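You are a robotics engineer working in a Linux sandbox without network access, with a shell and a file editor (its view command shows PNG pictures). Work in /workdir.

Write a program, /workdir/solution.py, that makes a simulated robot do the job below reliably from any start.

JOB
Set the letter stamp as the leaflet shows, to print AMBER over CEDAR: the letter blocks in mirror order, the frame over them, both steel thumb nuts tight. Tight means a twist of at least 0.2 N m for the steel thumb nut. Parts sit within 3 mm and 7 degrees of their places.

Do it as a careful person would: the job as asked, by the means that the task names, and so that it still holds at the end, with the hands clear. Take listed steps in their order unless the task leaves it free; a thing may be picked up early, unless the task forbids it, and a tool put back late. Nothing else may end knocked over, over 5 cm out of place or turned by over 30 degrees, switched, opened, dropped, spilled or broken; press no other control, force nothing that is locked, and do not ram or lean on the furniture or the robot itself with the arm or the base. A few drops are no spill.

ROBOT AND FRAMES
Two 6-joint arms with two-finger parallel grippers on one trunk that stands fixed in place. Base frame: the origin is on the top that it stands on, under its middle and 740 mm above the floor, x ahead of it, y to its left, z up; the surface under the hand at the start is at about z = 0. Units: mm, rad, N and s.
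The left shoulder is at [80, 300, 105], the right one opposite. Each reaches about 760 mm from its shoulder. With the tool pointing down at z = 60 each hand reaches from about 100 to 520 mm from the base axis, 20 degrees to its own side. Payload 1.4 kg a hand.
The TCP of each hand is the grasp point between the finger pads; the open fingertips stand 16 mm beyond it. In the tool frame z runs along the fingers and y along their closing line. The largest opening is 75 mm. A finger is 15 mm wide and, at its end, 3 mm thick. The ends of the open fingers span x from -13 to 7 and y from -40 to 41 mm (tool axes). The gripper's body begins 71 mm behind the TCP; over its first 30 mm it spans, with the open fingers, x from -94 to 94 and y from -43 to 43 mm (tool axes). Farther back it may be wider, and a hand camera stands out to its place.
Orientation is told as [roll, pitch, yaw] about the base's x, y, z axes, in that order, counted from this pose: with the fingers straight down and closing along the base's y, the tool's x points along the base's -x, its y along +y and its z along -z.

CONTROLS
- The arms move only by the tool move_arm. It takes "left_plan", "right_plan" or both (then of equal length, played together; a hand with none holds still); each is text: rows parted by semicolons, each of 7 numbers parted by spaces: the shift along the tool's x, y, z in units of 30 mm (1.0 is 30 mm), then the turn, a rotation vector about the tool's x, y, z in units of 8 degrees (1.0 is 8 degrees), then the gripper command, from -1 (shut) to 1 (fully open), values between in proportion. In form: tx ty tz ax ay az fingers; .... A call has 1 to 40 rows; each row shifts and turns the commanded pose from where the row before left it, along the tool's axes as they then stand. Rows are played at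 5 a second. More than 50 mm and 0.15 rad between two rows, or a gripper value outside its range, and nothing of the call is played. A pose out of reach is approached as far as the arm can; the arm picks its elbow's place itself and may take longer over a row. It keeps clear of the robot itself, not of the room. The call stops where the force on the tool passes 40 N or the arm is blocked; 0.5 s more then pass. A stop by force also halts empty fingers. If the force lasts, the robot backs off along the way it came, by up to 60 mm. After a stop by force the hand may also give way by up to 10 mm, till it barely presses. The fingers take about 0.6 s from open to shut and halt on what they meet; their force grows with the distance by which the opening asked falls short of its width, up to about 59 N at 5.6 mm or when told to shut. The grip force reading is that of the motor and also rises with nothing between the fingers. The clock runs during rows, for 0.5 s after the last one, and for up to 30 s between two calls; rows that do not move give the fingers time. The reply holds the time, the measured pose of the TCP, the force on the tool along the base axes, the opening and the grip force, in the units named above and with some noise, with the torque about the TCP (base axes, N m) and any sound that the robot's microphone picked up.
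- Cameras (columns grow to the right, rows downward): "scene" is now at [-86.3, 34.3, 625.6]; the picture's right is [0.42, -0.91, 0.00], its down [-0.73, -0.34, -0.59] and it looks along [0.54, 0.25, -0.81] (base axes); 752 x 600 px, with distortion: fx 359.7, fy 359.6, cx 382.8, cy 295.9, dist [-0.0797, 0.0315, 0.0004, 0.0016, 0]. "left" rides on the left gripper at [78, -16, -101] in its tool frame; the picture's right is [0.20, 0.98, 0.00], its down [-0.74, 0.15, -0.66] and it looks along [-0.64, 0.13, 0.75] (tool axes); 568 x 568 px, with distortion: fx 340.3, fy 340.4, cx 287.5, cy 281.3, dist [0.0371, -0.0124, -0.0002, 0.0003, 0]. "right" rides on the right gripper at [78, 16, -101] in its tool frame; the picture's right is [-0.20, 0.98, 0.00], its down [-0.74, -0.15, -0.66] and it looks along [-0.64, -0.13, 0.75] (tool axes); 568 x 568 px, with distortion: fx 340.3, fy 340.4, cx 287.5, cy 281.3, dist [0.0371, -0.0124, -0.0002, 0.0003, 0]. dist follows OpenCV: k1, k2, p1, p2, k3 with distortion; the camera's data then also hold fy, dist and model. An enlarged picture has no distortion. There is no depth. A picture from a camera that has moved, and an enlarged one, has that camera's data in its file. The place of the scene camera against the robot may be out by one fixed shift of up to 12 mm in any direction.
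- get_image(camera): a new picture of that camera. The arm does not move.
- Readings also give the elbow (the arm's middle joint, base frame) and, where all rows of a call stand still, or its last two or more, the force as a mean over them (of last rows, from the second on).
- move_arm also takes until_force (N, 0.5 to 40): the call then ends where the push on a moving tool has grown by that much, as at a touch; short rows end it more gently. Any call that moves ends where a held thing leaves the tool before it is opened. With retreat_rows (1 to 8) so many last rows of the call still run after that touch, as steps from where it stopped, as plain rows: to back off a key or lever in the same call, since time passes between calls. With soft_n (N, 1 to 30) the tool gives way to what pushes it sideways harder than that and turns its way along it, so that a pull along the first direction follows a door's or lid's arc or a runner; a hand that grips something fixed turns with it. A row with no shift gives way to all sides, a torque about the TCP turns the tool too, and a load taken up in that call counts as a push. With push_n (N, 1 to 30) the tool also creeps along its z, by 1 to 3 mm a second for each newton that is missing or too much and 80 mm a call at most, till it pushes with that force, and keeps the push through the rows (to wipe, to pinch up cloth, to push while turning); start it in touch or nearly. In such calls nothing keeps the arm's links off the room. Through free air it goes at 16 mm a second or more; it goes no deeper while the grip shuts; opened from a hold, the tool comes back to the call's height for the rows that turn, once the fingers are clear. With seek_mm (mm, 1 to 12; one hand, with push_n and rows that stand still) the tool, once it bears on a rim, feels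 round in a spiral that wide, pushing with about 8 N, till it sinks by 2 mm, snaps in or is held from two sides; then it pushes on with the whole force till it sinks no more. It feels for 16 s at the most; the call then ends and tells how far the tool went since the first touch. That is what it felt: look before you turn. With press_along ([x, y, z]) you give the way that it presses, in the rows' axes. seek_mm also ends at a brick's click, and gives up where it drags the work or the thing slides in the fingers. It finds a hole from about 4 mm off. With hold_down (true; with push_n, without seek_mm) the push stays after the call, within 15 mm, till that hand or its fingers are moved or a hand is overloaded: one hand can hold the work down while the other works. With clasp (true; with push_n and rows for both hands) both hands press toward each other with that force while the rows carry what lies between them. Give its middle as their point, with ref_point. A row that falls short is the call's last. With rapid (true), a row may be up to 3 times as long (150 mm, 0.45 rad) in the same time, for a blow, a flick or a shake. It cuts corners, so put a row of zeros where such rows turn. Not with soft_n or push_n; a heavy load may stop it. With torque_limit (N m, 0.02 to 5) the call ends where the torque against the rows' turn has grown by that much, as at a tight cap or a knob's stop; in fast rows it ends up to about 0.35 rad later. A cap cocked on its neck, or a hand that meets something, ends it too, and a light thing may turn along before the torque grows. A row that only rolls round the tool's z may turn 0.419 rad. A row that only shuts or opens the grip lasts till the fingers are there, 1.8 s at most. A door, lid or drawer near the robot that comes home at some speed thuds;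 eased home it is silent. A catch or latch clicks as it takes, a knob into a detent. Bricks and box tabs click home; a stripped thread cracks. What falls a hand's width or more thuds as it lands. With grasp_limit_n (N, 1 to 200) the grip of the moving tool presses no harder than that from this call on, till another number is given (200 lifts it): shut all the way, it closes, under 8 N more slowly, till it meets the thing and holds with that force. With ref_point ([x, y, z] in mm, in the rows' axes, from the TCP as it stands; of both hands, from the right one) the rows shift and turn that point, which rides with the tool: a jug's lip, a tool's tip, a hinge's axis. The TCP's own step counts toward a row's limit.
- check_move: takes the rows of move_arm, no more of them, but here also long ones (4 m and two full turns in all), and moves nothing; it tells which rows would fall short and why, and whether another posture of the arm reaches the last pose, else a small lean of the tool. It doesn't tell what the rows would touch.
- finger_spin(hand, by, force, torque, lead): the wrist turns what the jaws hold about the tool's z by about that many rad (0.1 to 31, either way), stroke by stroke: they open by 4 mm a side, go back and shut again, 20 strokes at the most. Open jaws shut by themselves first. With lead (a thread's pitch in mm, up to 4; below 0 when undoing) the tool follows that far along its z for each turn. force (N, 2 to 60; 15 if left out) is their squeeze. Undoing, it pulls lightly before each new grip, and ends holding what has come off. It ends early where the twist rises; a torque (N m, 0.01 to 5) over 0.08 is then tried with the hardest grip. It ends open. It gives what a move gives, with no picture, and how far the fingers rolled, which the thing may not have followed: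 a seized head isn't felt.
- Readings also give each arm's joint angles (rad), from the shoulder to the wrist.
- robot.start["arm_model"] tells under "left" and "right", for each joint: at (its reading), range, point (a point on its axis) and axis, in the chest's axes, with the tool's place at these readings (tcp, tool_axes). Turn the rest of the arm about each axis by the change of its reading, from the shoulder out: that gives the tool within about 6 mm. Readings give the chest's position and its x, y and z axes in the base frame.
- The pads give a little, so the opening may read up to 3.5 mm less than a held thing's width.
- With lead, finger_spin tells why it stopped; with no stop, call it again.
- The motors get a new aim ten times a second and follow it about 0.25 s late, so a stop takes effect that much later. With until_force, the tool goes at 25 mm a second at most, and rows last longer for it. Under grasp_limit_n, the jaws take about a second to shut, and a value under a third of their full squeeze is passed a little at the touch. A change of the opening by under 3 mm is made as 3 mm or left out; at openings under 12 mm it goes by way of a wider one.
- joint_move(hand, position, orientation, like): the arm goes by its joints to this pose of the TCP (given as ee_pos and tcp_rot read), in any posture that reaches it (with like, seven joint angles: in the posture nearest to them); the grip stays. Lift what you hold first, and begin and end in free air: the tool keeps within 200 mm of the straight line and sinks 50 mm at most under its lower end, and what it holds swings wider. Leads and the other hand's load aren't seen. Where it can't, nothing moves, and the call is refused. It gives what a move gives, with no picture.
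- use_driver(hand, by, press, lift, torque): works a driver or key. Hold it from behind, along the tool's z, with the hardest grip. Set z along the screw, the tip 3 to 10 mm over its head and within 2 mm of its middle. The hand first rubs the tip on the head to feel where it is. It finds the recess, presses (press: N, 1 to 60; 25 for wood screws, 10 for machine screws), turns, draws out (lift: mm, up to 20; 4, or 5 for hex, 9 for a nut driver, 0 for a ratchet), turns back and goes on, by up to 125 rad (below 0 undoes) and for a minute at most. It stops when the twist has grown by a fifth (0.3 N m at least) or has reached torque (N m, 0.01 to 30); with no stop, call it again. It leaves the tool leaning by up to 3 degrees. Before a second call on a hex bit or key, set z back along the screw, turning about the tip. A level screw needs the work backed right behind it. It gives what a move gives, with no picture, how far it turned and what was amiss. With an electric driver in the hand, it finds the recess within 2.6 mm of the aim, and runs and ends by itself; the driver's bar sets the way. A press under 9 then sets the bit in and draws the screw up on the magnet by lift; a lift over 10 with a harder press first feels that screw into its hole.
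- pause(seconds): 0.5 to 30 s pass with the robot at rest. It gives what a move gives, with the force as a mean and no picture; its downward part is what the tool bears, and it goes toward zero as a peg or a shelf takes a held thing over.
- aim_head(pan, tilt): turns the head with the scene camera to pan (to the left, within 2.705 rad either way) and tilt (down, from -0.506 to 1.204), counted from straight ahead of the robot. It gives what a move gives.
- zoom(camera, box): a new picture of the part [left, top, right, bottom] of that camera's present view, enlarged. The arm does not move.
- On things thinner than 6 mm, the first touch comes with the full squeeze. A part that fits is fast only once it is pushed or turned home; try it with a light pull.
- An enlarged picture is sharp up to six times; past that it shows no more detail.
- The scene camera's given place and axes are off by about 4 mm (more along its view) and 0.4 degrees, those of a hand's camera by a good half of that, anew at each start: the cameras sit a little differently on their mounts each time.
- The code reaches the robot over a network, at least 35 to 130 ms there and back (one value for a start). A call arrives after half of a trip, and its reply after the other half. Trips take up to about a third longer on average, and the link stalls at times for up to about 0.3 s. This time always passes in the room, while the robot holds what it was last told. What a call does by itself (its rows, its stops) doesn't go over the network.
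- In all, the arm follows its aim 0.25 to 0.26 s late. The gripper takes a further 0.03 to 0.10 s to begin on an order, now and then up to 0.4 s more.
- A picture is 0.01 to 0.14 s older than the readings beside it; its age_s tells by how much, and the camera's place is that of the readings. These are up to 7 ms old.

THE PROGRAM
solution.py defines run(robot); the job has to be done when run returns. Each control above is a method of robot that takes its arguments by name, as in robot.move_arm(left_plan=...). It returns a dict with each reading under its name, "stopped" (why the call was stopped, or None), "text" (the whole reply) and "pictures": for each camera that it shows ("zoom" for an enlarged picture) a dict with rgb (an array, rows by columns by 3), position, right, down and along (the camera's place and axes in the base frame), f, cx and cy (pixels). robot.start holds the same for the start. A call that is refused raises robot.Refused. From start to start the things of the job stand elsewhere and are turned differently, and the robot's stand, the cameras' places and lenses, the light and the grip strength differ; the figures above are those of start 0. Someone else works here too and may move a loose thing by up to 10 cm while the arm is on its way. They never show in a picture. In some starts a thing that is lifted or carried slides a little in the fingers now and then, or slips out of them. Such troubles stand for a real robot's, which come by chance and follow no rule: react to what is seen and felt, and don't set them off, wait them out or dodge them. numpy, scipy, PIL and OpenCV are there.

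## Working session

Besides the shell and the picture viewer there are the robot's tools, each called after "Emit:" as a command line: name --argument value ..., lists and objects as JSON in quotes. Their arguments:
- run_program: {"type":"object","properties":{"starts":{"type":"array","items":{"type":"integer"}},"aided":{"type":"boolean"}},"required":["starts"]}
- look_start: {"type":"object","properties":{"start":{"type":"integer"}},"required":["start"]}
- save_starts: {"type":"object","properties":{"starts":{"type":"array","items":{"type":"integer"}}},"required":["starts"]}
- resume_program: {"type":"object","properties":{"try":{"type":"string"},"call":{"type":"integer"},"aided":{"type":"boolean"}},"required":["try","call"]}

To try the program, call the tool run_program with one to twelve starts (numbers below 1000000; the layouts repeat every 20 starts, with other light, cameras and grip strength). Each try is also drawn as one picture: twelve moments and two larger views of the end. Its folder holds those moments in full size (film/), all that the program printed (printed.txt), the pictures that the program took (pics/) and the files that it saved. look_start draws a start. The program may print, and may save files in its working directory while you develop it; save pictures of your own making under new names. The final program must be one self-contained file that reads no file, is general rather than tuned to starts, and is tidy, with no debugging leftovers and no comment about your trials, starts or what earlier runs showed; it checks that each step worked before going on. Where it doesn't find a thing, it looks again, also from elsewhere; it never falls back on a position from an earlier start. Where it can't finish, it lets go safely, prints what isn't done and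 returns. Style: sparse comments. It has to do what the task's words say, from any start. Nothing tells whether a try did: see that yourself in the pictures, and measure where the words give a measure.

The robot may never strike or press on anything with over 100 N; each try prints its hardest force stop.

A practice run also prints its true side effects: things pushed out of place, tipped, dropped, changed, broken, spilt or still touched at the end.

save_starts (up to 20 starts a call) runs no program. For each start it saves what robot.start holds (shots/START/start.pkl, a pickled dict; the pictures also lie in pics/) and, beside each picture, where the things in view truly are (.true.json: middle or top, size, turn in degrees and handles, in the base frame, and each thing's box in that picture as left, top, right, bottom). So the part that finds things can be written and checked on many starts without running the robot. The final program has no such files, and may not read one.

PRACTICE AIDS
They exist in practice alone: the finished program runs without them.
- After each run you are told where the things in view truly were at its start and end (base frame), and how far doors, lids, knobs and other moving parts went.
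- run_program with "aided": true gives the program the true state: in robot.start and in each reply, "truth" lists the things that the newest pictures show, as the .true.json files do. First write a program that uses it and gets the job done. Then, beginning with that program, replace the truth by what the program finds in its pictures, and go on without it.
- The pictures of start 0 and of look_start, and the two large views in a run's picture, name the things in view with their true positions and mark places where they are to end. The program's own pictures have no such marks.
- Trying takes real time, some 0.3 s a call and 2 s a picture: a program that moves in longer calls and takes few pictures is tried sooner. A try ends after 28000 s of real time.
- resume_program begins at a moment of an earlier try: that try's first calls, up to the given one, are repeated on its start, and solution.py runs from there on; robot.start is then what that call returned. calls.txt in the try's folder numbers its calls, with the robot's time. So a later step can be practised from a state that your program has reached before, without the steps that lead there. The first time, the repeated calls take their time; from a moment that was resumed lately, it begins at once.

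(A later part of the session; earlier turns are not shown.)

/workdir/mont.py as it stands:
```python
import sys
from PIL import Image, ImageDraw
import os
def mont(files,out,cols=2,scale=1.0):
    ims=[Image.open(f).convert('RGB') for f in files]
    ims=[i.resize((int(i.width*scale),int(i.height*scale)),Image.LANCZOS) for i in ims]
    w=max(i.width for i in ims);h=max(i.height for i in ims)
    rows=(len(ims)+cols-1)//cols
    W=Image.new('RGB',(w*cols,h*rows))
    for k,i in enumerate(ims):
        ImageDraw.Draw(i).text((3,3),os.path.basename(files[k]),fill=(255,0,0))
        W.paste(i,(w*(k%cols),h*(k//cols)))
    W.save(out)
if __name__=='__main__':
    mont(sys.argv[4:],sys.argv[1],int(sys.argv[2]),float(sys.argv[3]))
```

Emit:
run_program --starts '[13,16,14]' --aided true

```text
start 13: the program ran to its end; ended at 101 s after 120 calls; force stops 0; side effects: none; picture: runs/005_start13/film.png
truly, at the start (base frame, mm): brass letter holder middle [259.0, 16.0, 21.0], turned 88.0 degrees; letter a middle [392.0, 103.0, 19.0], turned -89.0 degrees; letter a middle [393.0, 61.0, 19.0], turned -89.0 degrees; letter b middle [393.0, 19.0, 19.0], turned -89.0 degrees; letter c middle [394.0, -23.0, 19.0], turned -89.0 degrees; letter d middle [395.0, -65.0, 19.0], turned -89.0 degrees; letter e middle [396.0, -107.0, 19.0], turned -89.0 degrees; letter e middle [397.0, -149.0, 19.0], turned -89.0 degrees; letter m middle [350.0, 18.0, 19.0], turned -89.0 degrees; letter r middle [351.0, -66.0, 19.0], turned -89.0 degrees; letter r middle [352.0, -108.0, 19.0], turned -89.0 degrees; locking frame middle [451.0, 38.0, 21.0], turned -89.0 degrees; steel thumb nut middle [454.0, -80.0, 14.0], turned 91.0 degrees; steel thumb nut middle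 [455.0, -138.0, 14.0], turned 91.0 degrees; mould pipe middle [433.0, -325.0, 50.0], turned -90.0 degrees; long divider middle [398.0, 290.0, 29.0], turned -90.0 degrees
truly, at the end (base frame, mm): brass letter holder middle [259.0, 16.0, 21.0], turned 88.0 degrees; letter a middle [392.0, 103.0, 19.0], turned -89.0 degrees; letter a middle [393.0, 61.0, 19.0], turned -89.0 degrees; letter b middle [419.0, 35.0, 13.0], turned 3.0 degrees; letter c middle [395.0, -23.0, 19.0], turned -89.0 degrees; letter d middle [396.0, -65.0, 19.0], turned -89.0 degrees; letter e middle [396.0, -107.0, 19.0], turned -89.0 degrees; letter e middle [397.0, -149.0, 19.0], turned -89.0 degrees; letter m middle [360.0, 17.0, 15.0], turned -93.0 degrees; letter r middle [352.0, -66.0, 19.0], turned -89.0 degrees; letter r middle [353.0, -108.0, 19.0], turned -89.0 degrees; locking frame middle [459.0, 38.0, 21.0], turned -90.0 degrees; steel thumb nut middle [454.0, -80.0, 14.0], turned 91.0 degrees; steel thumb nut middle [455.0, -138.0, 14.0], turned 91.0 degrees; long divider middle [364.0, 290.0, 29.0], turned -90.0 degrees; cross divider middle [330.0, 290.0, 29.0], turned -90.0 degrees
 t 67.2 cmd [259.  16.  75.] err [ -0.2  -0.2 -11.1] [-0.29 -0.11 -0.39] F [0.4, 1.3, 0.2] w 28.4 None []
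right t 69.2 cmd [259.  16.  75.] err [ -0.2   0.  -10.9] [-0.   -0.16 -0.41] F [2.3, 3.7, 0.9] w 28.4 None []
right t 70.3 cmd [259.  16.  75.] err [ -0.3  -0.2 -10.9] [-0.08 -0.08 -0.41] F [1.0, 2.4, 0.0] w 28.4 None []
right t 71.5 cmd [259.  16. 120.] err [  0.6  -0.2 -12.5] [ 0.08 -0.24 -0.3 ] F [-0.8, -1.6, -1.4] w 28.4 None []
right t 72.7 cmd [259.  16. 120.] err [  0.6  -0.1 -12.3] [ 0.16 -0.16 -0.3 ] F [1.1, -0.4, -1.5] w 28.4 None []
right t 74.3 cmd [350.  18.  60.] err [ 3.6  1.  -5.4] [ 0.36 -1.66 -0.4 ] F [-0.3, -2.8, 3.7] w 28.6 None []
right t 75.5 cmd [350.  18.  60.] err [ 1.7  1.6 -7.4] [ 0.56 -0.73 -0.41] F [-0.4, -1.5, 1.0] w 28.4 None []
right t 77.7 cmd [350.  18.  60.] err [-0.3  1.3 -9.8] [ 0.29 -0.52  0.24] F [-3.3, -4.4, -0.1] w 28.4 None []
right t 78.9 cmd [350.  18.  60.] err [-0.2  1.4 -9.6] [ 0.29 -0.52  0.24] F [-2.5, -3.4, 0.5] w 28.4 None []
right t 80.8 cmd [350.  18.  60.] err [ 0.1  0.7 -9.3] [ 0.53 -0.36  0.32] F [-4.4, -5.1, -1.2] w 28.4 None []
right t 82.0 cmd [350.  18.  60.] err [ 0.3  0.6 -9.2] [ 0.45 -0.44  0.32] F [-3.3, -4.0, 0.2] w 28.4 None []
right t 84.0 cmd [350.  18.  60.] err [ -1.2  -0.1 -11.2] [-0.11 -0.    0.11] F [0.8, 2.2, -0.5] w 28.4 None []
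right t 85.2 cmd [350.  18.  60.] err [ -1.3  -0.2 -11.2] [-0.11 -0.    0.17] F [1.6, 1.6, -0.4] w 28.4 None []
right t 87.2 cmd [350.  18.  60.] err [ -1.8  -0.1 -10.3] [-0.08 -0.08  0.19] F [-2.0, -2.9, -1.7] w 28.4 None []
right t 88.4 cmd [350.  18.  60.] err [ -1.6   0.1 -10. ] [-0.04 -0.12  0.19] F [-2.0, -0.8, -0.5] w 28.4 None []
right t 90.9 cmd [441.  38.  70.] err [-26.8  16.7 -17.9] [ 11.31  -1.01 -82.48] F [-6.7, -5.6, -3.1] w 28.4 None []
right t 92.0 cmd [441.  38.  70.] err [-27.5  15.9 -19.1] [ 11.04  -1.03 -82.57] F [-0.3, 0.7, -2.9] w 28.4 None []
right t 94.0 cmd [ 445. -138.   60.] err [-234.5  138.1  -18.9] [  0.38   0.25 -82.32] F [2.2, 2.5, 0.4] w 28.4 None []
right t 95.2 cmd [ 445. -138.   60.] err [-234.2  138.7  -17.2] [  1.     0.29 -82.32] F [2.2, 3.0, 6.0] w 28.4 None []
right t 97.1 cmd [350.   0. 160.] err [-54.9  84.  -59.2] [  6.02   0.78 -82.63] F [1.5, 2.6, 0.3] w 28.4 None []
right t 99.3 cmd [ 330. -200.  160.] err [-170.7  261.4  -59.1] [  0.38  -0.17 -48.82] F [1.7, 3.0, 0.0] w 28.4 None []
right t 100.7 cmd [ 399.5 -297.6  165.9] err [-267.5  243.1  -60.8] [  0.38  -0.17 -49.5 ] F [0.3, 1.9, 0.4] w 28.4 None []

start 16: the program ran to its end; ended at 101 s after 120 calls; force stops 0; side effects: none; picture: runs/005_start16/film.png
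truly, at the start (base frame, mm): brass letter holder middle [255.0, 16.0, 21.0], turned -94.0 degrees; letter a middle [413.0, 141.0, 19.0], turned -91.0 degrees; letter a middle [413.0, 99.0, 19.0], turned -91.0 degrees; letter b middle [412.0, 57.0, 19.0], turned -91.0 degrees; letter c middle [411.0, 15.0, 19.0], turned -91.0 degrees; letter d middle [411.0, -27.0, 19.0], turned -91.0 degrees; letter e middle [410.0, -69.0, 19.0], turned -91.0 degrees; letter e middle [409.0, -111.0, 19.0], turned -91.0 degrees; letter m middle [368.0, 58.0, 19.0], turned -91.0 degrees; letter r middle [367.0, -26.0, 19.0], turned -91.0 degrees; letter r middle [366.0, -68.0, 19.0], turned -91.0 degrees; locking frame middle [470.0, 74.0, 21.0], turned -91.0 degrees; steel thumb nut middle [468.0, -44.0, 14.0], turned 89.0 degrees; steel thumb nut middle [467.0, -102.0, 14.0], turned 89.0 degrees; mould pipe middle [433.0, -225.0, 50.0], turned -90.0 degrees; mould pipe middle [343.0, -225.0, 50.0], turned -90.0 degrees
truly, at the end (base frame, mm): brass letter holder middle [255.0, 16.0, 21.0], turned -94.0 degrees; letter a middle [413.0, 141.0, 19.0], turned -91.0 degrees; letter a middle [413.0, 99.0, 19.0], turned -91.0 degrees; letter b middle [412.0, 57.0, 19.0], turned -91.0 degrees; letter c middle [411.0, 15.0, 19.0], turned -91.0 degrees; letter d middle [411.0, -27.0, 19.0], turned -91.0 degrees; letter e middle [410.0, -69.0, 19.0], turned -91.0 degrees; letter e middle [409.0, -111.0, 19.0], turned -91.0 degrees; letter m middle [363.0, 65.0, 13.0], turned -1.0 degrees; letter r middle [367.0, -26.0, 19.0], turned -91.0 degrees; letter r middle [366.0, -68.0, 19.0], turned -91.0 degrees; locking frame middle [470.0, 74.0, 21.0], turned -91.0 degrees; steel thumb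 nut middle [468.0, -44.0, 14.0], turned 89.0 degrees; steel thumb nut middle [467.0, -102.0, 14.0], turned 89.0 degrees; long divider middle [364.0, 390.0, 29.0], turned -90.0 degrees; long divider middle [398.0, 390.0, 29.0], turned -90.0 degrees
255.  16.  75.] err [  0.1  -0.3 -11. ] [-0.12 -0.11 -0.5 ] F [1.7, 2.6, 1.1] w 28.6 None []
right t 71.5 cmd [255.  16.  75.] err [  0.6   0.2 -11.2] [-0.08 -0.08 -0.53] F [1.9, 2.9, -0.1] w 28.6 None []
right t 72.7 cmd [255.  16.  75.] err [  0.5   0.1 -11.2] [-0.16  0.   -0.53] F [2.3, 2.1, 0.0] w 28.6 None []
right t 74.0 cmd [255.  16. 120.] err [  0.7  -0.8 -11.4] [-0.08 -0.08 -0.41] F [-1.1, -0.1, -1.7] w 28.6 None []
right t 75.2 cmd [255.  16. 120.] err [  0.8  -0.6 -11.3] [-0.08 -0.08 -0.41] F [0.5, 0.8, -0.8] w 28.6 None []
right t 77.0 cmd [368.  58.  60.] err [ 0.9 -0.7 -8.6] [ 0.2  -0.37 -0.3 ] F [-3.1, -5.3, -1.0] w 28.6 None []
right t 78.3 cmd [368.  58.  60.] err [ 1.1 -0.5 -8.6] [ 0.28 -0.45 -0.41] F [-3.3, -3.2, -0.2] w 28.6 None []
right t 80.1 cmd [368.  58.  60.] err [ -1.3  -1.4 -12.1] [ 0.05 -0.4  15.19] F [3.9, 4.7, 0.3] w 28.6 None []
right t 81.3 cmd [368.  58.  60.] err [ -1.3  -1.5 -12.2] [ 0.05 -0.4  15.19] F [2.2, 3.8, 0.6] w 28.6 None []
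right t 82.6 cmd [368.  58.  60.] err [ -1.4  -2.6 -11.6] [ 0.17 -0.81 52.92] F [2.2, 2.7, 0.6] w 28.6 None []
right t 83.8 cmd [368.  58.  60.] err [ -1.5  -2.7 -11.6] [ 0.17 -0.81 52.92] F [1.4, 2.1, 0.8] w 28.6 None []
right t 85.0 cmd [368.  58.  60.] err [ -1.9  -3.6 -10.7] [ 0.05 -1.49 90.29] F [-4.1, -3.5, -1.2] w 28.6 None []
right t 86.2 cmd [368.  58.  60.] err [ -1.8  -3.5 -10.6] [ 0.05 -1.49 90.29] F [-2.7, -3.4, -1.0] w 28.6 None []
right t 87.5 cmd [368.  58.  60.] err [ -3.2  -5.4 -12.3] [ -0.58  -1.94 124.05] F [-3.7, -3.6, -1.0] w 28.6 None []
right t 88.7 cmd [368.  58.  60.] err [ -3.1  -5.3 -12.2] [ -0.54  -2.08 124.16] F [-1.8, -2.3, -1.3] w 28.6 None []
right t 92.4 cmd [460.  74.  70.] err [-146.3   30.3  -17.8] [-0.09 -1.53 90.21] F [-0.1, -1.6, -0.1] w 28.6 None []
right t 93.6 cmd [460.  74.  70.] err [-146.3   30.4  -17.7] [-0.09 -1.53 90.21] F [-0.6, -1.2, -0.4] w 28.6 None []
right t 94.6 cmd [ 457. -102.   60.] err [-136.1  208.4   -5.8] [-0.1  -2.16 89.63] F [-1.8, -4.0, -0.7] w 28.6 None []
right t 95.8 cmd [ 457. -102.   60.] err [-136.   208.4   -5.8] [-0.1  -2.16 89.51] F [-2.5, -4.1, -0.4] w 28.6 None []
right t 97.9 cmd [350.   0. 160.] err [-132.7   -2.7  -11.8] [-0.09 -1.8  90.03] F [1.1, 2.9, 1.4] w 28.6 None []
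right t 100.1 cmd [ 330. -200.  160.] err [ 11.8 183.8  -9. ] [ -1.26  -2.67 123.79] F [-3.0, -4.0, -2.3] w 28.6 None []
right t 100.9 cmd [ 398.8 -297.7  165.7] err [-55.6 284.6 -15.6] [ -1.39  -2.6  123.79] F [0.6, 0.8, 1.5] w 28.6 None []

start 14: the program ran to its end; ended at 100 s after 120 calls; force stops 0; side effects: none; picture: runs/005_start14/film.png
truly, at the start (base frame, mm): brass letter holder middle [203.0, -4.0, 21.0], turned -36.0 degrees; letter a middle [387.0, 183.0, 19.0], turned -89.0 degrees; letter a middle [389.0, 141.0, 19.0], turned -89.0 degrees; letter b middle [390.0, 99.0, 19.0], turned -89.0 degrees; letter c middle [391.0, 57.0, 19.0], turned -89.0 degrees; letter d middle [392.0, 15.0, 19.0], turned -89.0 degrees; letter e middle [393.0, -27.0, 19.0], turned -89.0 degrees; letter e middle [394.0, -69.0, 19.0], turned -89.0 degrees; letter m middle [346.0, 98.0, 19.0], turned -89.0 degrees; letter r middle [348.0, 14.0, 19.0], turned -89.0 degrees; letter r middle [349.0, -28.0, 19.0], turned -89.0 degrees; locking frame middle [447.0, 118.0, 21.0], turned -89.0 degrees; steel thumb nut middle [450.0, 0.0, 14.0], turned 91.0 degrees; steel thumb nut middle [452.0, -58.0, 14.0], turned 91.0 degrees; mould pipe middle [433.0, -225.0, 50.0], turned -90.0 degrees; mould pipe middle [343.0, -225.0, 50.0], turned -90.0 degrees
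truly, at the end (base frame, mm): brass letter holder middle [203.0, -4.0, 21.0], turned -36.0 degrees; letter a middle [387.0, 183.0, 19.0], turned -89.0 degrees; letter a middle [388.0, 141.0, 19.0], turned -89.0 degrees; letter b middle [389.0, 102.0, 19.0], turned -102.0 degrees; letter c middle [390.0, 57.0, 19.0], turned -89.0 degrees; letter d middle [392.0, 15.0, 19.0], turned -89.0 degrees; letter e middle [393.0, -27.0, 19.0], turned -89.0 degrees; letter e middle [394.0, -69.0, 19.0], turned -89.0 degrees; letter m middle [333.0, 78.0, 13.0], turned 176.0 degrees; letter r middle [348.0, 14.0, 19.0], turned -89.0 degrees; letter r middle [349.0, -28.0, 19.0], turned -89.0 degrees; locking frame middle [447.0, 118.0, 21.0], turned -89.0 degrees; steel thumb nut middle [450.0, 0.0, 14.0], turned 91.0 degrees; steel thumb nut middle [451.0, -58.0, 14.0], turned 91.0 degrees; long divider middle [398.0, 390.0, 29.0], turned -90.0 degrees; long divider middle [364.0, 390.0, 29.0], turned -90.0 degrees
203.  -4.  75.] err [ -0.3   1.4 -11.4] [-0.17 -0.23 -0.73] F [1.1, 2.2, -0.4] w 28.4 None []
right t 72.0 cmd [203.  -4.  75.] err [  0.3   0.6 -11.8] [-0.04 -0.2  -0.3 ] F [2.1, 4.0, 0.9] w 28.4 None []
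right t 73.2 cmd [203.  -4.  75.] err [  0.3   0.4 -11.9] [-0.04 -0.2  -0.3 ] F [0.5, 2.6, -0.3] w 28.4 None []
right t 74.4 cmd [203.  -4. 120.] err [  0.4   0.  -12.9] [-0.   -0.24 -0.3 ] F [1.4, -0.2, -1.9] w 28.4 None []
right t 75.6 cmd [203.  -4. 120.] err [  0.4   0.2 -12.8] [-0.   -0.24 -0.18] F [1.7, 0.0, -0.7] w 28.4 None []
right t 77.8 cmd [346.  98.  60.] err [  4.9   6.6 -10. ] [ 2.18 -1.63 -0.31] F [-3.5, -5.5, -1.4] w 28.4 None []
right t 79.0 cmd [346.  98.  60.] err [ 5.3  7.4 -9.3] [ 2.3  -1.75 -0.31] F [-3.5, -4.7, -0.6] w 28.4 None []
right t 80.0 cmd [346.  98.  60.] err [ 5.4  7.4 -9.3] [ 1.5  -2.56 44.68] F [-3.3, -4.6, -1.1] w 28.4 None []
right t 81.2 cmd [346.  98.  60.] err [ 5.4  7.4 -9.3] [ 1.5  -2.56 44.68] F [-2.6, -3.8, -0.3] w 28.4 None []
right t 82.4 cmd [346.  98.  60.] err [  3.2   5.9 -11.2] [ 0.79 -3.56 83.06] F [-3.4, -5.0, -1.0] w 28.4 None []
right t 83.6 cmd [346.  98.  60.] err [  3.3   5.9 -11.3] [ 0.79 -3.56 83.06] F [-3.2, -4.3, -1.8] w 28.4 None []
right t 84.8 cmd [346.  98.  60.] err [ -2.   -2.3 -13.7] [ -0.55  -2.65 120.69] F [-1.3, -2.3, -1.3] w 28.4 None []
right t 86.0 cmd [346.  98.  60.] err [ -2.   -2.2 -13.6] [ -0.55  -2.65 120.69] F [-0.3, -1.9, -1.8] w 28.4 None []
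right t 87.3 cmd [346.  98.  60.] err [ -0.8  -0.1 -13.7] [ -2.3   -4.65 157.86] F [-0.8, -0.8, 0.6] w 28.4 None []
right t 88.5 cmd [346.  98.  60.] err [ -0.8  -0.1 -13.8] [ -2.3   -4.65 157.86] F [-1.6, -1.1, 0.1] w 28.4 None []
right t 91.5 cmd [437. 118.  70.] err [-145.1  -18.8  -21.4] [-0.19 -1.77 92.27] F [1.9, 3.4, -0.3] w 28.4 None []
right t 92.7 cmd [437. 118.  70.] err [-145.2  -18.8  -21.4] [-0.19 -1.77 92.27] F [1.2, 2.8, -0.9] w 28.4 None []
right t 93.7 cmd [442. -58.  60.] err [-143.1  160.5   -8.4] [-0.28 -2.4  91.88] F [0.3, 0.1, 0.0] w 28.4 None []
right t 94.9 cmd [442. -58.  60.] err [-143.1  160.4   -8.5] [-0.28 -2.4  91.88] F [-0.5, -0.6, 1.5] w 28.4 None []
right t 96.8 cmd [350.   0. 160.] err [-106.2    7.8  -14.7] [-0.27 -2.22 92.33] F [1.2, 3.2, 1.6] w 28.4 None []
right t 98.8 cmd [ 330. -200.  160.] err [ 14.2 199.6 -10.9] [ -1.8   -2.77 136.98] F [-3.1, -3.1, -2.4] w 28.4 None []
right t 99.6 cmd [ 399.1 -297.6  166. ] err [-54.9 300.1 -18.3] [ -1.67  -2.82 136.8 ] F [-1.8, -3.6, -1.6] w 28.4 None []
```

```bash
cd /workdir; grep -E '^(left|right) t' runs/005_start13/printed.txt | awk 'NR<8 || (NR%2==0)' | cut -c1-130 | head -32; ls runs/005_start13; P=runs/005_start13/pics; python3 mont.py /tmp/a.png 5 0.66 $(ls $P/*_left.png | sed -n 2,14p) $(ls $P/*_right.png | sed -n 2,8p)
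```

```text
left t 2.6 cmd [396.4 297.9 157.7] err [-0.5 -0.4 -4.7] [ 0.   -0.29  0.  ] F [-3.7, -0.7, -1.3] w 75.1 None []
left t 4.2 cmd [330. 170. 160.] err [-1.5 -0.4 -4.7] [-0.11  0.   -0.4 ] F [2.4, -1.4, 1.8] w 28.3 None []
left t 6.2 cmd [259.  16.  75.] err [-1.1 -0.1 -3.7] [-0.29 -0.1  -0.29] F [0.1, -0.6, 0.4] w 28.3 None []
left t 7.4 cmd [259.  16.  75.] err [-1.1 -0.1 -3.8] [-0.29 -0.1  -0.29] F [0.2, 0.1, 0.8] w 28.3 None []
left t 9.2 cmd [259.  16.  75.] err [-0.2 -0.2 -4.3] [-0.23 -0.29  0.52] F [-1.1, 1.9, -0.7] w 28.3 None []
left t 10.4 cmd [259.  16.  75.] err [-0.2 -0.3 -4.3] [-0.23 -0.29  0.52] F [-1.1, 2.4, -0.3] w 28.3 None []
left t 12.4 cmd [259.  16.  75.] err [-0.5  0.2 -4.1] [-0.28 -0.45  0.42] F [0.0, 0.1, 0.8] w 28.3 None []
left t 13.5 cmd [259.  16.  75.] err [-0.6  0.2 -4.2] [-0.16 -0.41  0.48] F [0.7, 0.2, 0.8] w 28.3 None []
left t 16.7 cmd [259.  16.  75.] err [-0.5  0.8 -5.6] [ 0.17 -0.11  0.22] F [2.2, -2.2, 0.7] w 28.3 None []
left t 20.0 cmd [259.  16.  75.] err [-0.9  0.6 -5.4] [ 0.   -0.16  0.3 ] F [0.6, -1.2, 0.2] w 28.3 None []
left t 22.4 cmd [259.  16. 120.] err [-1.2  0.3 -5.4] [-0.08 -0.24  0.07] F [-0.1, 0.0, -1.4] w 28.3 None []
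left t 25.1 cmd [350.  18.  60.] err [-1.7  0.9 -3.9] [ 0.   -0.32  0.3 ] F [-1.0, 2.3, 0.1] w 28.3 None []
left t 28.4 cmd [350.  18.  60.] err [-0.9 -0.3 -3.5] [-0.29 -0.4  -0.3 ] F [0.8, -0.9, 1.4] w 28.3 None []
left t 31.6 cmd [350.  18.  60.] err [-0.6 -0.3 -3.7] [-0.29 -0.44 -0.49] F [0.2, 0.1, 0.9] w 28.3 None []
left t 34.8 cmd [350.  18.  60.] err [-1.2  0.4 -4.8] [ 0.23 -0.   -0.29] F [1.0, -2.1, -0.2] w 28.3 None []
left t 37.9 cmd [350.  18.  60.] err [-0.7  0.4 -5.3] [ 0.28  0.12 -0.48] F [1.9, -1.5, 0.0] w 28.3 None []
left t 43.4 cmd [441.  38.  70.] err [-1.7  0.7 -5.1] [ 0.   -0.29  0.27] F [2.0, -1.7, 1.1] w 28.3 None []
left t 45.6 cmd [ 445. -138.   60.] err [ -5.7 176.7   4.9] [ 0.   -0.29  0.27] F [1.4, -1.3, 0.0] w 28.3 None []
left t 50.7 cmd [330. 200. 160.] err [ -6.1 177.7   3.1] [-0.06 -0.63 -0.4 ] F [-0.7, -0.4, -0.3] w 28.3 None []
right t 52.9 cmd [ 399.5 -297.6  165.9] err [ 14.7   0.1 -11.8] [ 0.09 -4.01  0.  ] F [-4.2, 0.0, -3.3] w 75.1 None []
right t 56.7 cmd [259.  16.  75.] err [ 0.1  0.  -9.7] [ 0.29 -0.1   0.41] F [1.1, 1.1, 0.6] w 28.4 None []
right t 59.6 cmd [259.  16.  75.] err [  0.7   0.7 -10.1] [ 0.4  -0.4  -0.57] F [0.8, 0.1, 0.9] w 28.4 None []
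right t 62.8 cmd [259.  16.  75.] err [-0.3  1.  -9.8] [ 0.32 -0.49 -0.6 ] F [-2.1, -2.4, -0.4] w 28.4 None []
right t 66.0 cmd [259.  16.  75.] err [  0.1  -0.4 -11.1] [-0.29 -0.11 -0.39] F [1.8, 2.8, 0.2] w 28.4 None []
right t 69.2 cmd [259.  16.  75.] err [ -0.2   0.  -10.9] [-0.   -0.16 -0.41] F [2.3, 3.7, 0.9] w 28.4 None []
right t 71.5 cmd [259.  16. 120.] err [  0.6  -0.2 -12.5] [ 0.08 -0.24 -0.3 ] F [-0.8, -1.6, -1.4] w 28.4 None []
right t 74.3 cmd [350.  18.  60.] err [ 3.6  1.  -5.4] [ 0.36 -1.66 -0.4 ] F [-0.3, -2.8, 3.7] w 28.6 None []
right t 77.7 cmd [350.  18.  60.] err [-0.3  1.3 -9.8] [ 0.29 -0.52  0.24] F [-3.3, -4.4, -0.1] w 28.4 None []
right t 80.8 cmd [350.  18.  60.] err [ 0.1  0.7 -9.3] [ 0.53 -0.36  0.32] F [-4.4, -5.1, -1.2] w 28.4 None []
right t 84.0 cmd [350.  18.  60.] err [ -1.2  -0.1 -11.2] [-0.11 -0.    0.11] F [0.8, 2.2, -0.5] w 28.4 None []
right t 87.2 cmd [350.  18.  60.] err [ -1.8  -0.1 -10.3] [-0.08 -0.08  0.19] F [-2.0, -2.9, -1.7] w 28.4 None []
right t 90.9 cmd [441.  38.  70.] err [-26.8  16.7 -17.9] [ 11.31  -1.01 -82.48] F [-6.7, -5.6, -3.1] w 28.4 None []
calls.txt
film
film.png
log.pkl
pics
printed.txt
solution.py
```

View /tmp/a.png

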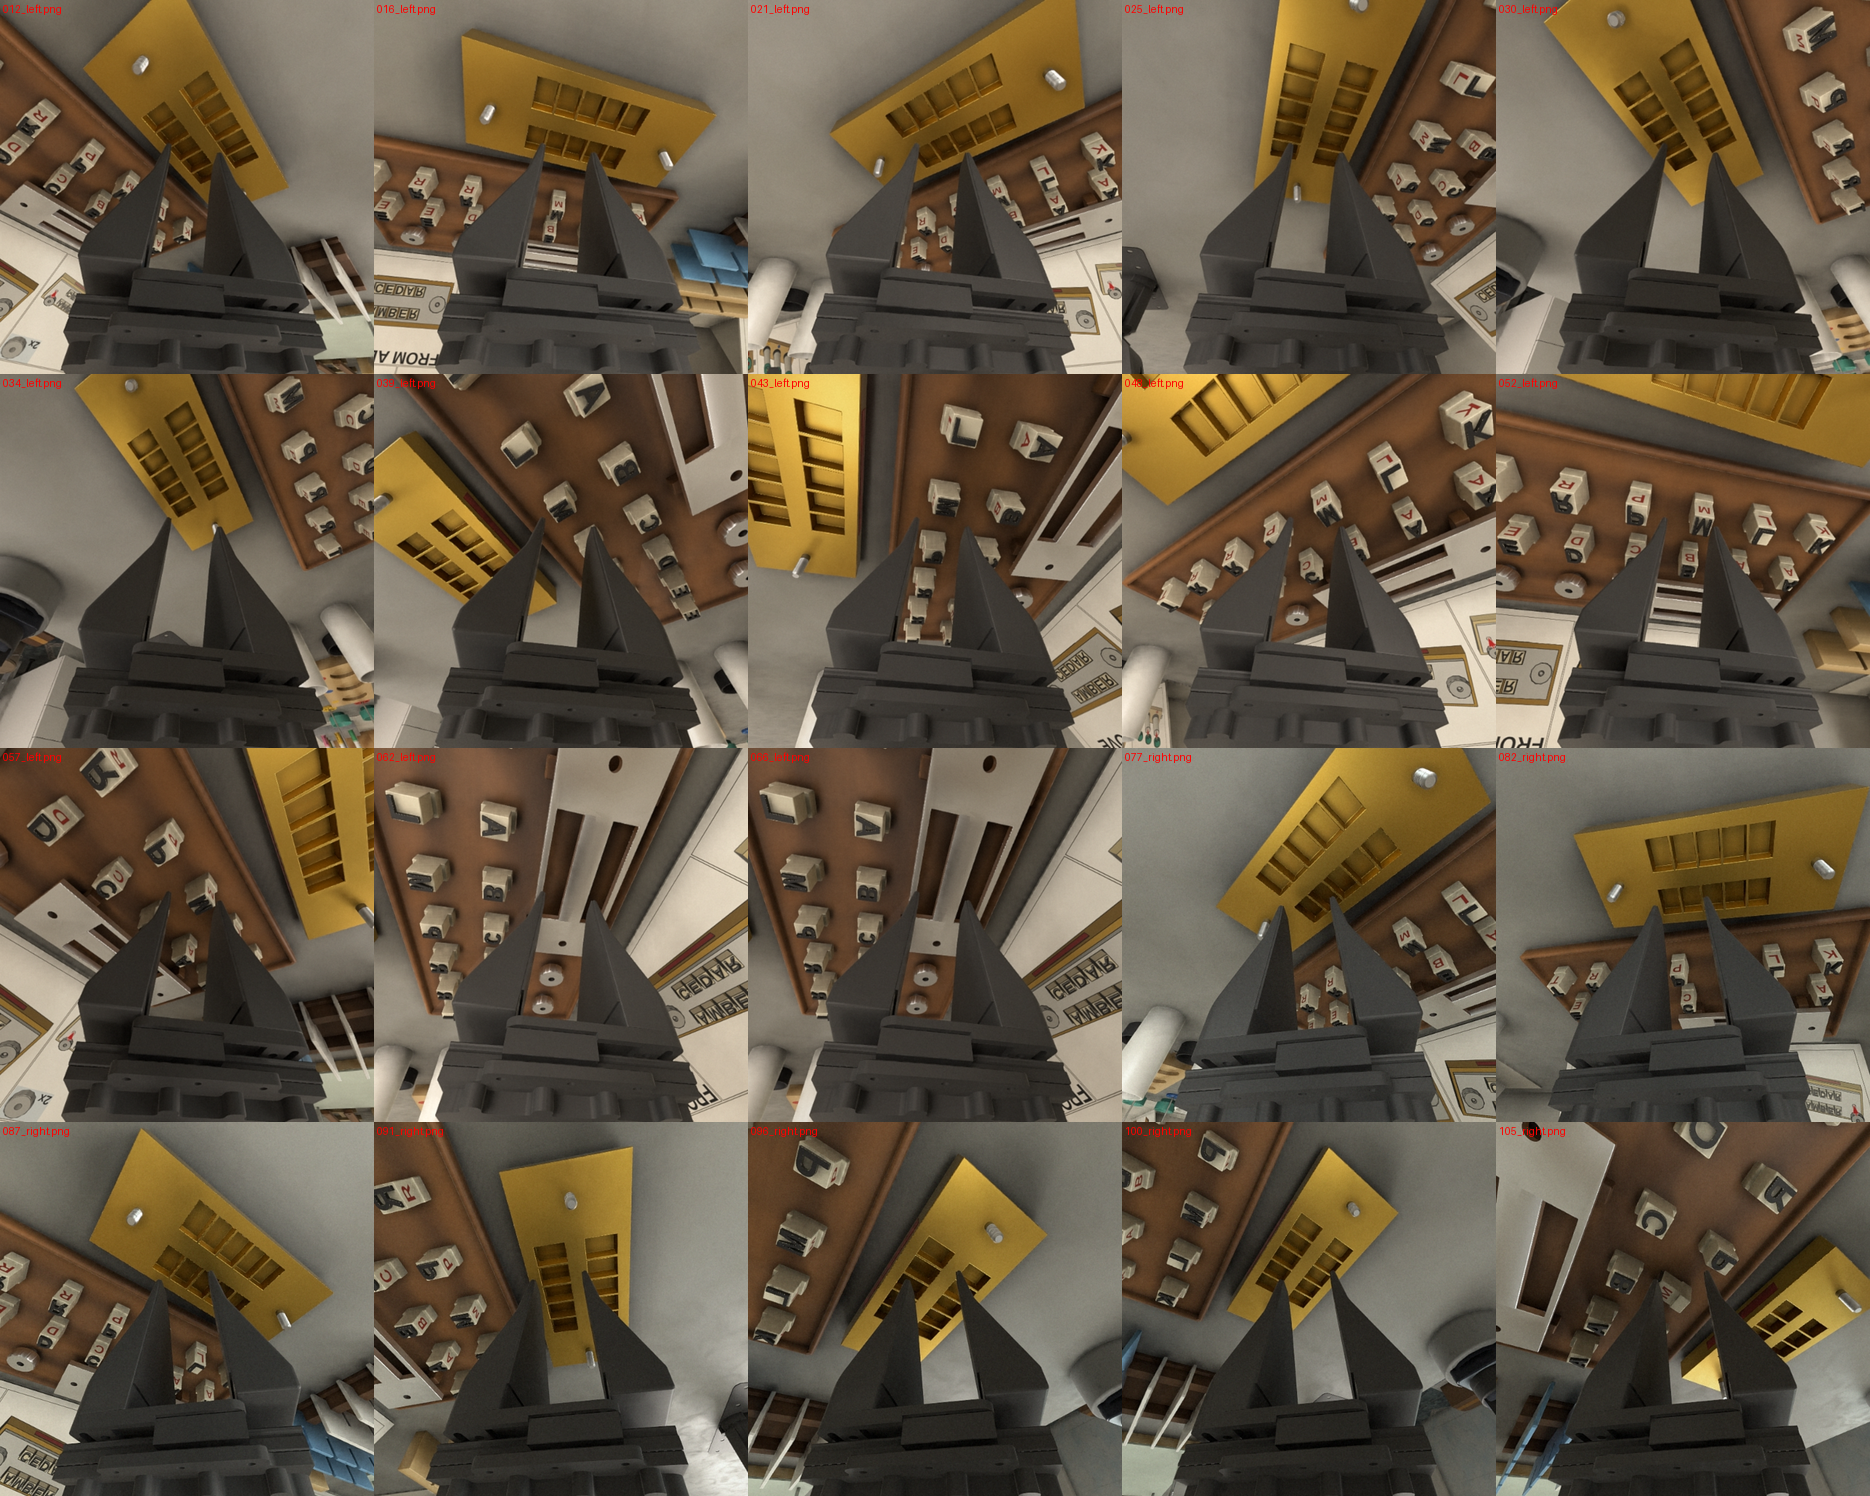

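```bash
cd /workdir; P=runs/005_start13/pics; Q=runs/005_start16/pics; python3 mont.py /tmp/a.png 3 1.0 $P/044_zoom.png $P/053_zoom.png $P/063_zoom.png $Q/003_zoom.png $Q/006_zoom.png $P/026_zoom.png
```

```text
(no output)
```

View /tmp/a.png

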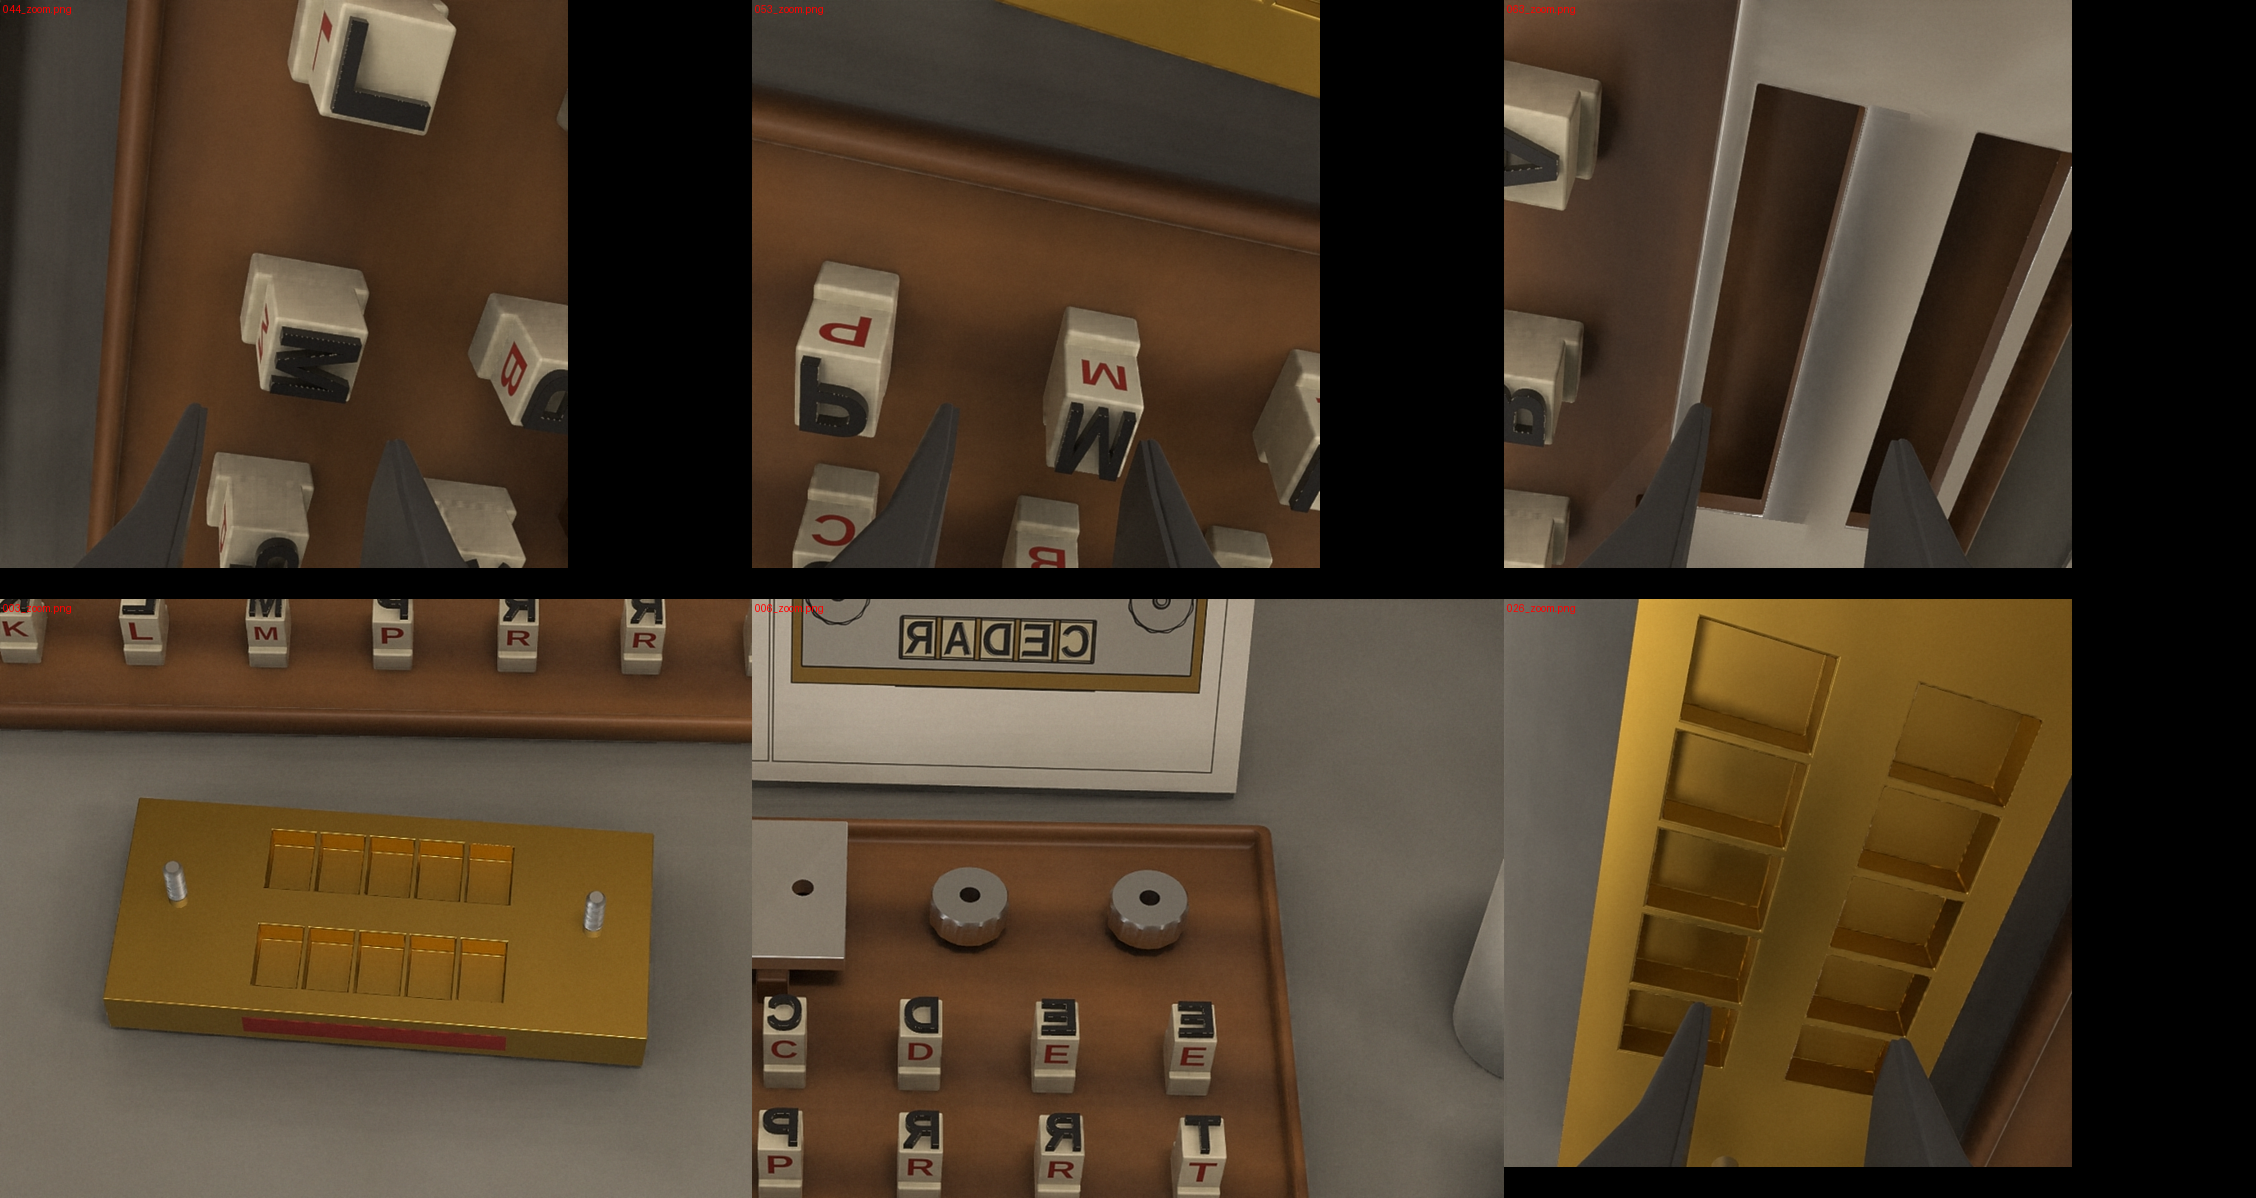

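```bash
cd /workdir; mkdir -p src; cat > src/a_geom.py <<'E'
"""Sets a letter stamp to print AMBER over CEDAR: letter blocks, locking frame, two thumb nuts."""
import math

import cv2
import numpy as np
from scipy import ndimage
from scipy.spatial.transform import Rotation

rad, deg = math.radians, math.degrees
UP = np.array([0., 0., 1.])
TOOL_DOWN = np.diag([-1., 1., -1.])


# ---------------------------------------------------------------- poses

def pose(p=(0, 0, 0), R=None):
    T = np.eye(4)
    T[:3, 3] = p
    if R is not None:
        T[:3, :3] = R
    return T


def turn(v):
    return cv2.Rodrigues(np.asarray(v, float))[0]


def turn_vector(R):
    return Rotation.from_matrix(R[:3, :3]).as_rotvec()


def flat(x, y, z, yaw):
    return pose((x, y, z), turn((0, 0, yaw)))


def hand_down(x, y, z, yaw):
    return pose((x, y, z), turn((0, 0, yaw)) @ TOOL_DOWN)


def inv(T):
    return pose(-T[:3, :3].T @ T[:3, 3], T[:3, :3].T)


def apply(T, P):
    return np.asarray(P, float) @ T[:3, :3].T + T[:3, 3]


def shifted(T, d):
    return pose(T[:3, 3] + d, T[:3, :3])


def nudged(T, d):
    """T shifted by d[:3] and turned about its own origin by d[3:], in the outer axes."""
    return pose(T[:3, 3] + d[:3], turn(d[3:]) @ T[:3, :3])


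def gap(A, B):
    """The nudge that takes B to A."""
    return np.r_[A[:3, 3] - B[:3, 3], turn_vector(A[:3, :3] @ B[:3, :3].T)]


def yaw_of(T):
    return math.atan2(T[1, 0], T[0, 0])


def hand_yaw(T):
    return math.atan2(-T[0, 1], T[1, 1])


def tilt_of(T):
    return math.acos(min(1., max(-1., T[2, 2])))


def wrap(a, period=2 * math.pi):
    return (a + period / 2) % period - period / 2


def norm(v):
    return float(np.linalg.norm(v))


class Chain:
    """Kinematics of one arm."""

    def __init__(self, model, chest):
        self.used = [i for i, a in enumerate(model['axis']) if norm(a) > .5]
        self.zero = np.array(model['at'])[self.used]
        self.range = np.array(model['range'])[self.used]
        self.point = apply(chest, np.array(model['point'])[self.used])
        self.axis = np.array(model['axis'])[self.used] @ chest[:3, :3].T
        self.axis /= np.linalg.norm(self.axis, axis=1, keepdims=True)
        axes = Rotation.from_matrix(np.array(model['tool_axes']).T).as_matrix()
        self.tool = chest @ pose(model['tcp'], axes)

    def forward(self, q):
        """The tool's pose and its Jacobian."""
        T, points, axes = np.eye(4), [], []
        for angle, p, a in zip(q - self.zero, self.point, self.axis):
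            points.append(apply(T, p))
            axes.append(T[:3, :3] @ a)
            R = turn(a * angle)
            T = T @ pose(p - R @ p, R)
        T = T @ self.tool
        axes = np.array(axes)
        return T, np.vstack([np.cross(axes, T[:3, 3] - np.array(points)).T, axes.T])

    def solve(self, T):
        """Joint angles for a pose and how far the tightest joint is from its limit (below 0: out of reach)."""
        q = self.zero.copy()
        d = T[:2, 3] - self.point[0, :2]
        bearing = math.atan2(d[1], d[0])
        q[0] = bearing * self.axis[0, 2]
        q[5] = wrap(hand_yaw(T) - bearing) * self.axis[5, 2]
        weight = np.array([1, 1, 1, 200, 200, 200.])
        for _ in range(40):
            now, J = self.forward(q)
            e = gap(T, now) * weight
            if norm(e) < .05:
                q[5] = wrap(q[5])
                return q, float(np.minimum(q - self.range[:, 0], self.range[:, 1] - q).min())
            J = J * weight[:, None]
            step = np.linalg.solve(J.T @ J + 4 * np.eye(6), J.T @ e)
            q = q + step * min(1., .4 / norm(step))
        return q, -1.
E
cat > dev.py <<'E'
import pickle, json, glob, os, numpy as np, cv2
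from PIL import Image
np.set_printoptions(precision=2,suppress=True,linewidth=200)
def load(run):
    log=pickle.load(open(f'{run}/log.pkl','rb'))
    return log
def pic(run,i,log=None):
    f=glob.glob(f'{run}/pics/{i:03d}_*.png')[0]
    p=json.load(open(f[:-4]+'.json'))
    p={k:(np.array(v) if isinstance(v,list) else v) for k,v in p.items()}
    p['rgb']=np.array(Image.open(f).convert('RGB'))
    return p
E
cat > t1.py <<'E'
exec(open('src/a_geom.py').read())
from dev import *
log=load('runs/005_start13')
s=log[0][2]
print(log[12][0],log[12][2].keys(), log[12][2]['text'][:300])
print(log[13][0],log[13][2].keys(), log[13][2]['text'][:300])
chest=pose(s['chest position'],np.array(s['chest axes']).T)
for n in ('left','right'):
    c=Chain(s['arm_model'][n],chest)
    for name,k,r in log[::6]:
        if n+'_ee_pos' in r and (n+'_plan' in k):
            q=np.array(r[n+'_joint angles'])[c.used]
            T,_=c.forward(q)
            M=pose(r[n+'_ee_pos'],Rotation.from_euler('xyz',r[n+'_tcp_rot']).as_matrix()@TOOL_DOWN)
            g=gap(T,M); qq,m=c.solve(M)
            print(n,g[:3],np.degrees(g[3:]),q,np.abs(qq-q).max().round(3),round(m,2))
c=Chain(s['arm_model']['left'],chest)
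for z in (20,35,60,90,120,150):
    print(z,[(r,round(c.solve(hand_down(60+r,300,z,0))[1],2)) for r in (60,80,100,130,200,300,400,440,460,480,500,520)])
for pitch in (10,20,30):
  for z in (20,35,60,90,120):
    print(pitch,z,[(r,round(c.solve(pose((60+r,300,z),turn((0,-rad(pitch),0))@TOOL_DOWN))[1],2)) for r in (440,480,500,520,540,560,580)])
E
python3 t1.py
```

```text
zoom dict_keys(['stopped', 'text', '2.59 times; it has an f, cx and cy of its own', 'truth', 'pictures']) 2.59 times; it has an f, cx and cy of its own
move_arm dict_keys(['stopped', 'text', 'clock', 'left_ee_pos', 'left_tcp_rot', 'left_wrist_force', 'left_torque', 'left_width', 'left_gripper_force', 'left_joint angles', 'left_elbow', 'right_ee_pos', 'right_tcp_rot', 'right_wrist_force', 'right_torque', 'right_width', 'right_gripper_force', 'right_joint angles', 'right_elbow', "left joints allow a turn about the tool's z of", 'chest position', 'chest axes', 'head pan, tilt', 'truth', 'pictures']) clock: 9.2
left_ee_pos: [258.8, 15.8, 70.7]
left_tcp_rot: [-0.004, -0.005, 0.009]
left_wrist_force: [-1.1, 1.9, -0.7]
left_torque: [-0.02, -0.02, 0.05]
left_width: 28.3
left_gripper_force: 0.0
left_joint angles: [0.864, 0.4, 0.0, 1.559, 1.176, 1.573, 0.873]
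left_elbow: [140.0, 207.1, 347.9]
right_ee
left [-0.11 -0.06 -0.01] [-0.03  0.04 -0.06] [0.94 0.46 1.47 1.2  1.57 0.16] 0.001 0.33
left [-0.12 -0.36  0.34] [-0.01 -0.01 -0.  ] [ 1.09  0.32  1.49  1.32  1.57 -1.27] 0.002 0.21
left [-0.29 -0.28  0.02] [ 0.04  0.01 -0.12] [ 0.78  0.72  1.12  1.29  1.57 -0.02] 0.001 0.24
left [ 0.3  -0.61 -0.15] [-0.06 -0.07 -0.  ] [ 0.68  0.98  0.61  1.54  1.57 -0.89] 0.004 -0.0
right [0.63 0.26 0.25] [ 0.04 -0.18  0.  ] [0.89 0.39 1.59 1.15 1.57 1.58] 0.002 0.38
right [0.04 0.14 0.37] [ 0.03  0.05 -0.06] [ 1.07  0.56  1.34  1.24  1.57 -0.5 ] 0.002 0.3
right [ 0.19 -0.5   0.36] [-0.01  0.04 -0.02] [ 0.93  0.66  1.23  1.23  1.59 -1.42] 0.002 0.31
right [ 0.07 -0.3  -0.19] [-0.11  0.06  0.  ] [0.76 0.8  1.02 1.33 1.57 0.76] 0.002 0.21
right [0.4  0.11 0.56] [ 0.01 -0.08 -0.06] [1.   0.38 1.71 1.05 1.57 0.87] 0.002 0.49
right [-0.17 -0.24  0.07] [-0.09  0.03  0.  ] [ 1.13 -0.14  2.04  1.24  1.57  2.  ] 0.002 0.06
20 [(60, 0.37), (80, 0.41), (100, 0.46), (130, 0.55), (200, 0.65), (300, 0.58), (400, 0.37), (440, 0.22), (460, 0.08), (480, -1.0), (500, -1.0), (520, -1.0)]
35 [(60, 0.35), (80, 0.41), (100, 0.47), (130, 0.53), (200, 0.59), (300, 0.53), (400, 0.32), (440, 0.15), (460, -0.02), (480, -1.0), (500, -1.0), (520, -1.0)]
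60 [(60, 0.24), (80, 0.3), (100, 0.35), (130, 0.41), (200, 0.48), (300, 0.43), (400, 0.23), (440, 0.04), (460, -1.0), (480, -1.0), (500, -1.0), (520, -1.0)]
90 [(60, 0.12), (80, 0.18), (100, 0.23), (130, 0.29), (200, 0.36), (300, 0.32), (400, 0.1), (440, -0.2), (460, -1.0), (480, -1.0), (500, -1.0), (520, -1.0)]
120 [(60, 0.01), (80, 0.07), (100, 0.11), (130, 0.17), (200, 0.23), (300, 0.2), (400, -0.04), (440, -1.0), (460, -1.0), (480, -1.0), (500, -1.0), (520, -1.0)]
150 [(60, -0.09), (80, -0.04), (100, -0.0), (130, 0.05), (200, 0.12), (300, 0.08), (400, -0.24), (440, -1.0), (460, -1.0), (480, -1.0), (500, -1.0), (520, -1.0)]
10 20 [(440, 0.54), (480, 0.39), (500, 0.25), (520, -1.0), (540, -1.0), (560, -1.0), (580, -1.0)]
10 35 [(440, 0.49), (480, 0.33), (500, 0.16), (520, -1.0), (540, -1.0), (560, -1.0), (580, -1.0)]
10 60 [(440, 0.39), (480, 0.21), (500, -1.0), (520, -1.0), (540, -1.0), (560, -1.0), (580, -1.0)]
10 90 [(440, 0.27), (480, -0.02), (500, -1.0), (520, -1.0), (540, -1.0), (560, -1.0), (580, -1.0)]
10 120 [(440, 0.13), (480, -1.0), (500, -1.0), (520, -1.0), (540, -1.0), (560, -1.0), (580, -1.0)]
20 20 [(440, 0.84), (480, 0.74), (500, 0.67), (520, 0.59), (540, 0.47), (560, -1.0), (580, -1.0)]
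20 35 [(440, 0.78), (480, 0.68), (500, 0.62), (520, 0.53), (540, 0.39), (560, -1.0), (580, -1.0)]
20 60 [(440, 0.69), (480, 0.59), (500, 0.52), (520, 0.42), (540, -1.0), (560, -1.0), (580, -1.0)]
20 90 [(440, 0.58), (480, 0.47), (500, 0.38), (520, 0.24), (540, -1.0), (560, -1.0), (580, -1.0)]
20 120 [(440, 0.46), (480, 0.33), (500, 0.21), (520, -1.0), (540, -1.0), (560, -1.0), (580, -1.0)]
30 20 [(440, 1.12), (480, 1.05), (500, 1.0), (520, 0.95), (540, 0.89), (560, 0.81), (580, 0.7)]
30 35 [(440, 1.07), (480, 1.0), (500, 0.95), (520, 0.9), (540, 0.83), (560, 0.75), (580, 0.63)]
30 60 [(440, 0.98), (480, 0.91), (500, 0.86), (520, 0.81), (540, 0.74), (560, 0.65), (580, 0.45)]
30 90 [(440, 0.86), (480, 0.8), (500, 0.75), (520, 0.69), (540, 0.61), (560, 0.5), (580, -1.0)]
30 120 [(440, 0.75), (480, 0.68), (500, 0.63), (520, 0.56), (540, 0.46), (560, -1.0), (580, -1.0)]
```

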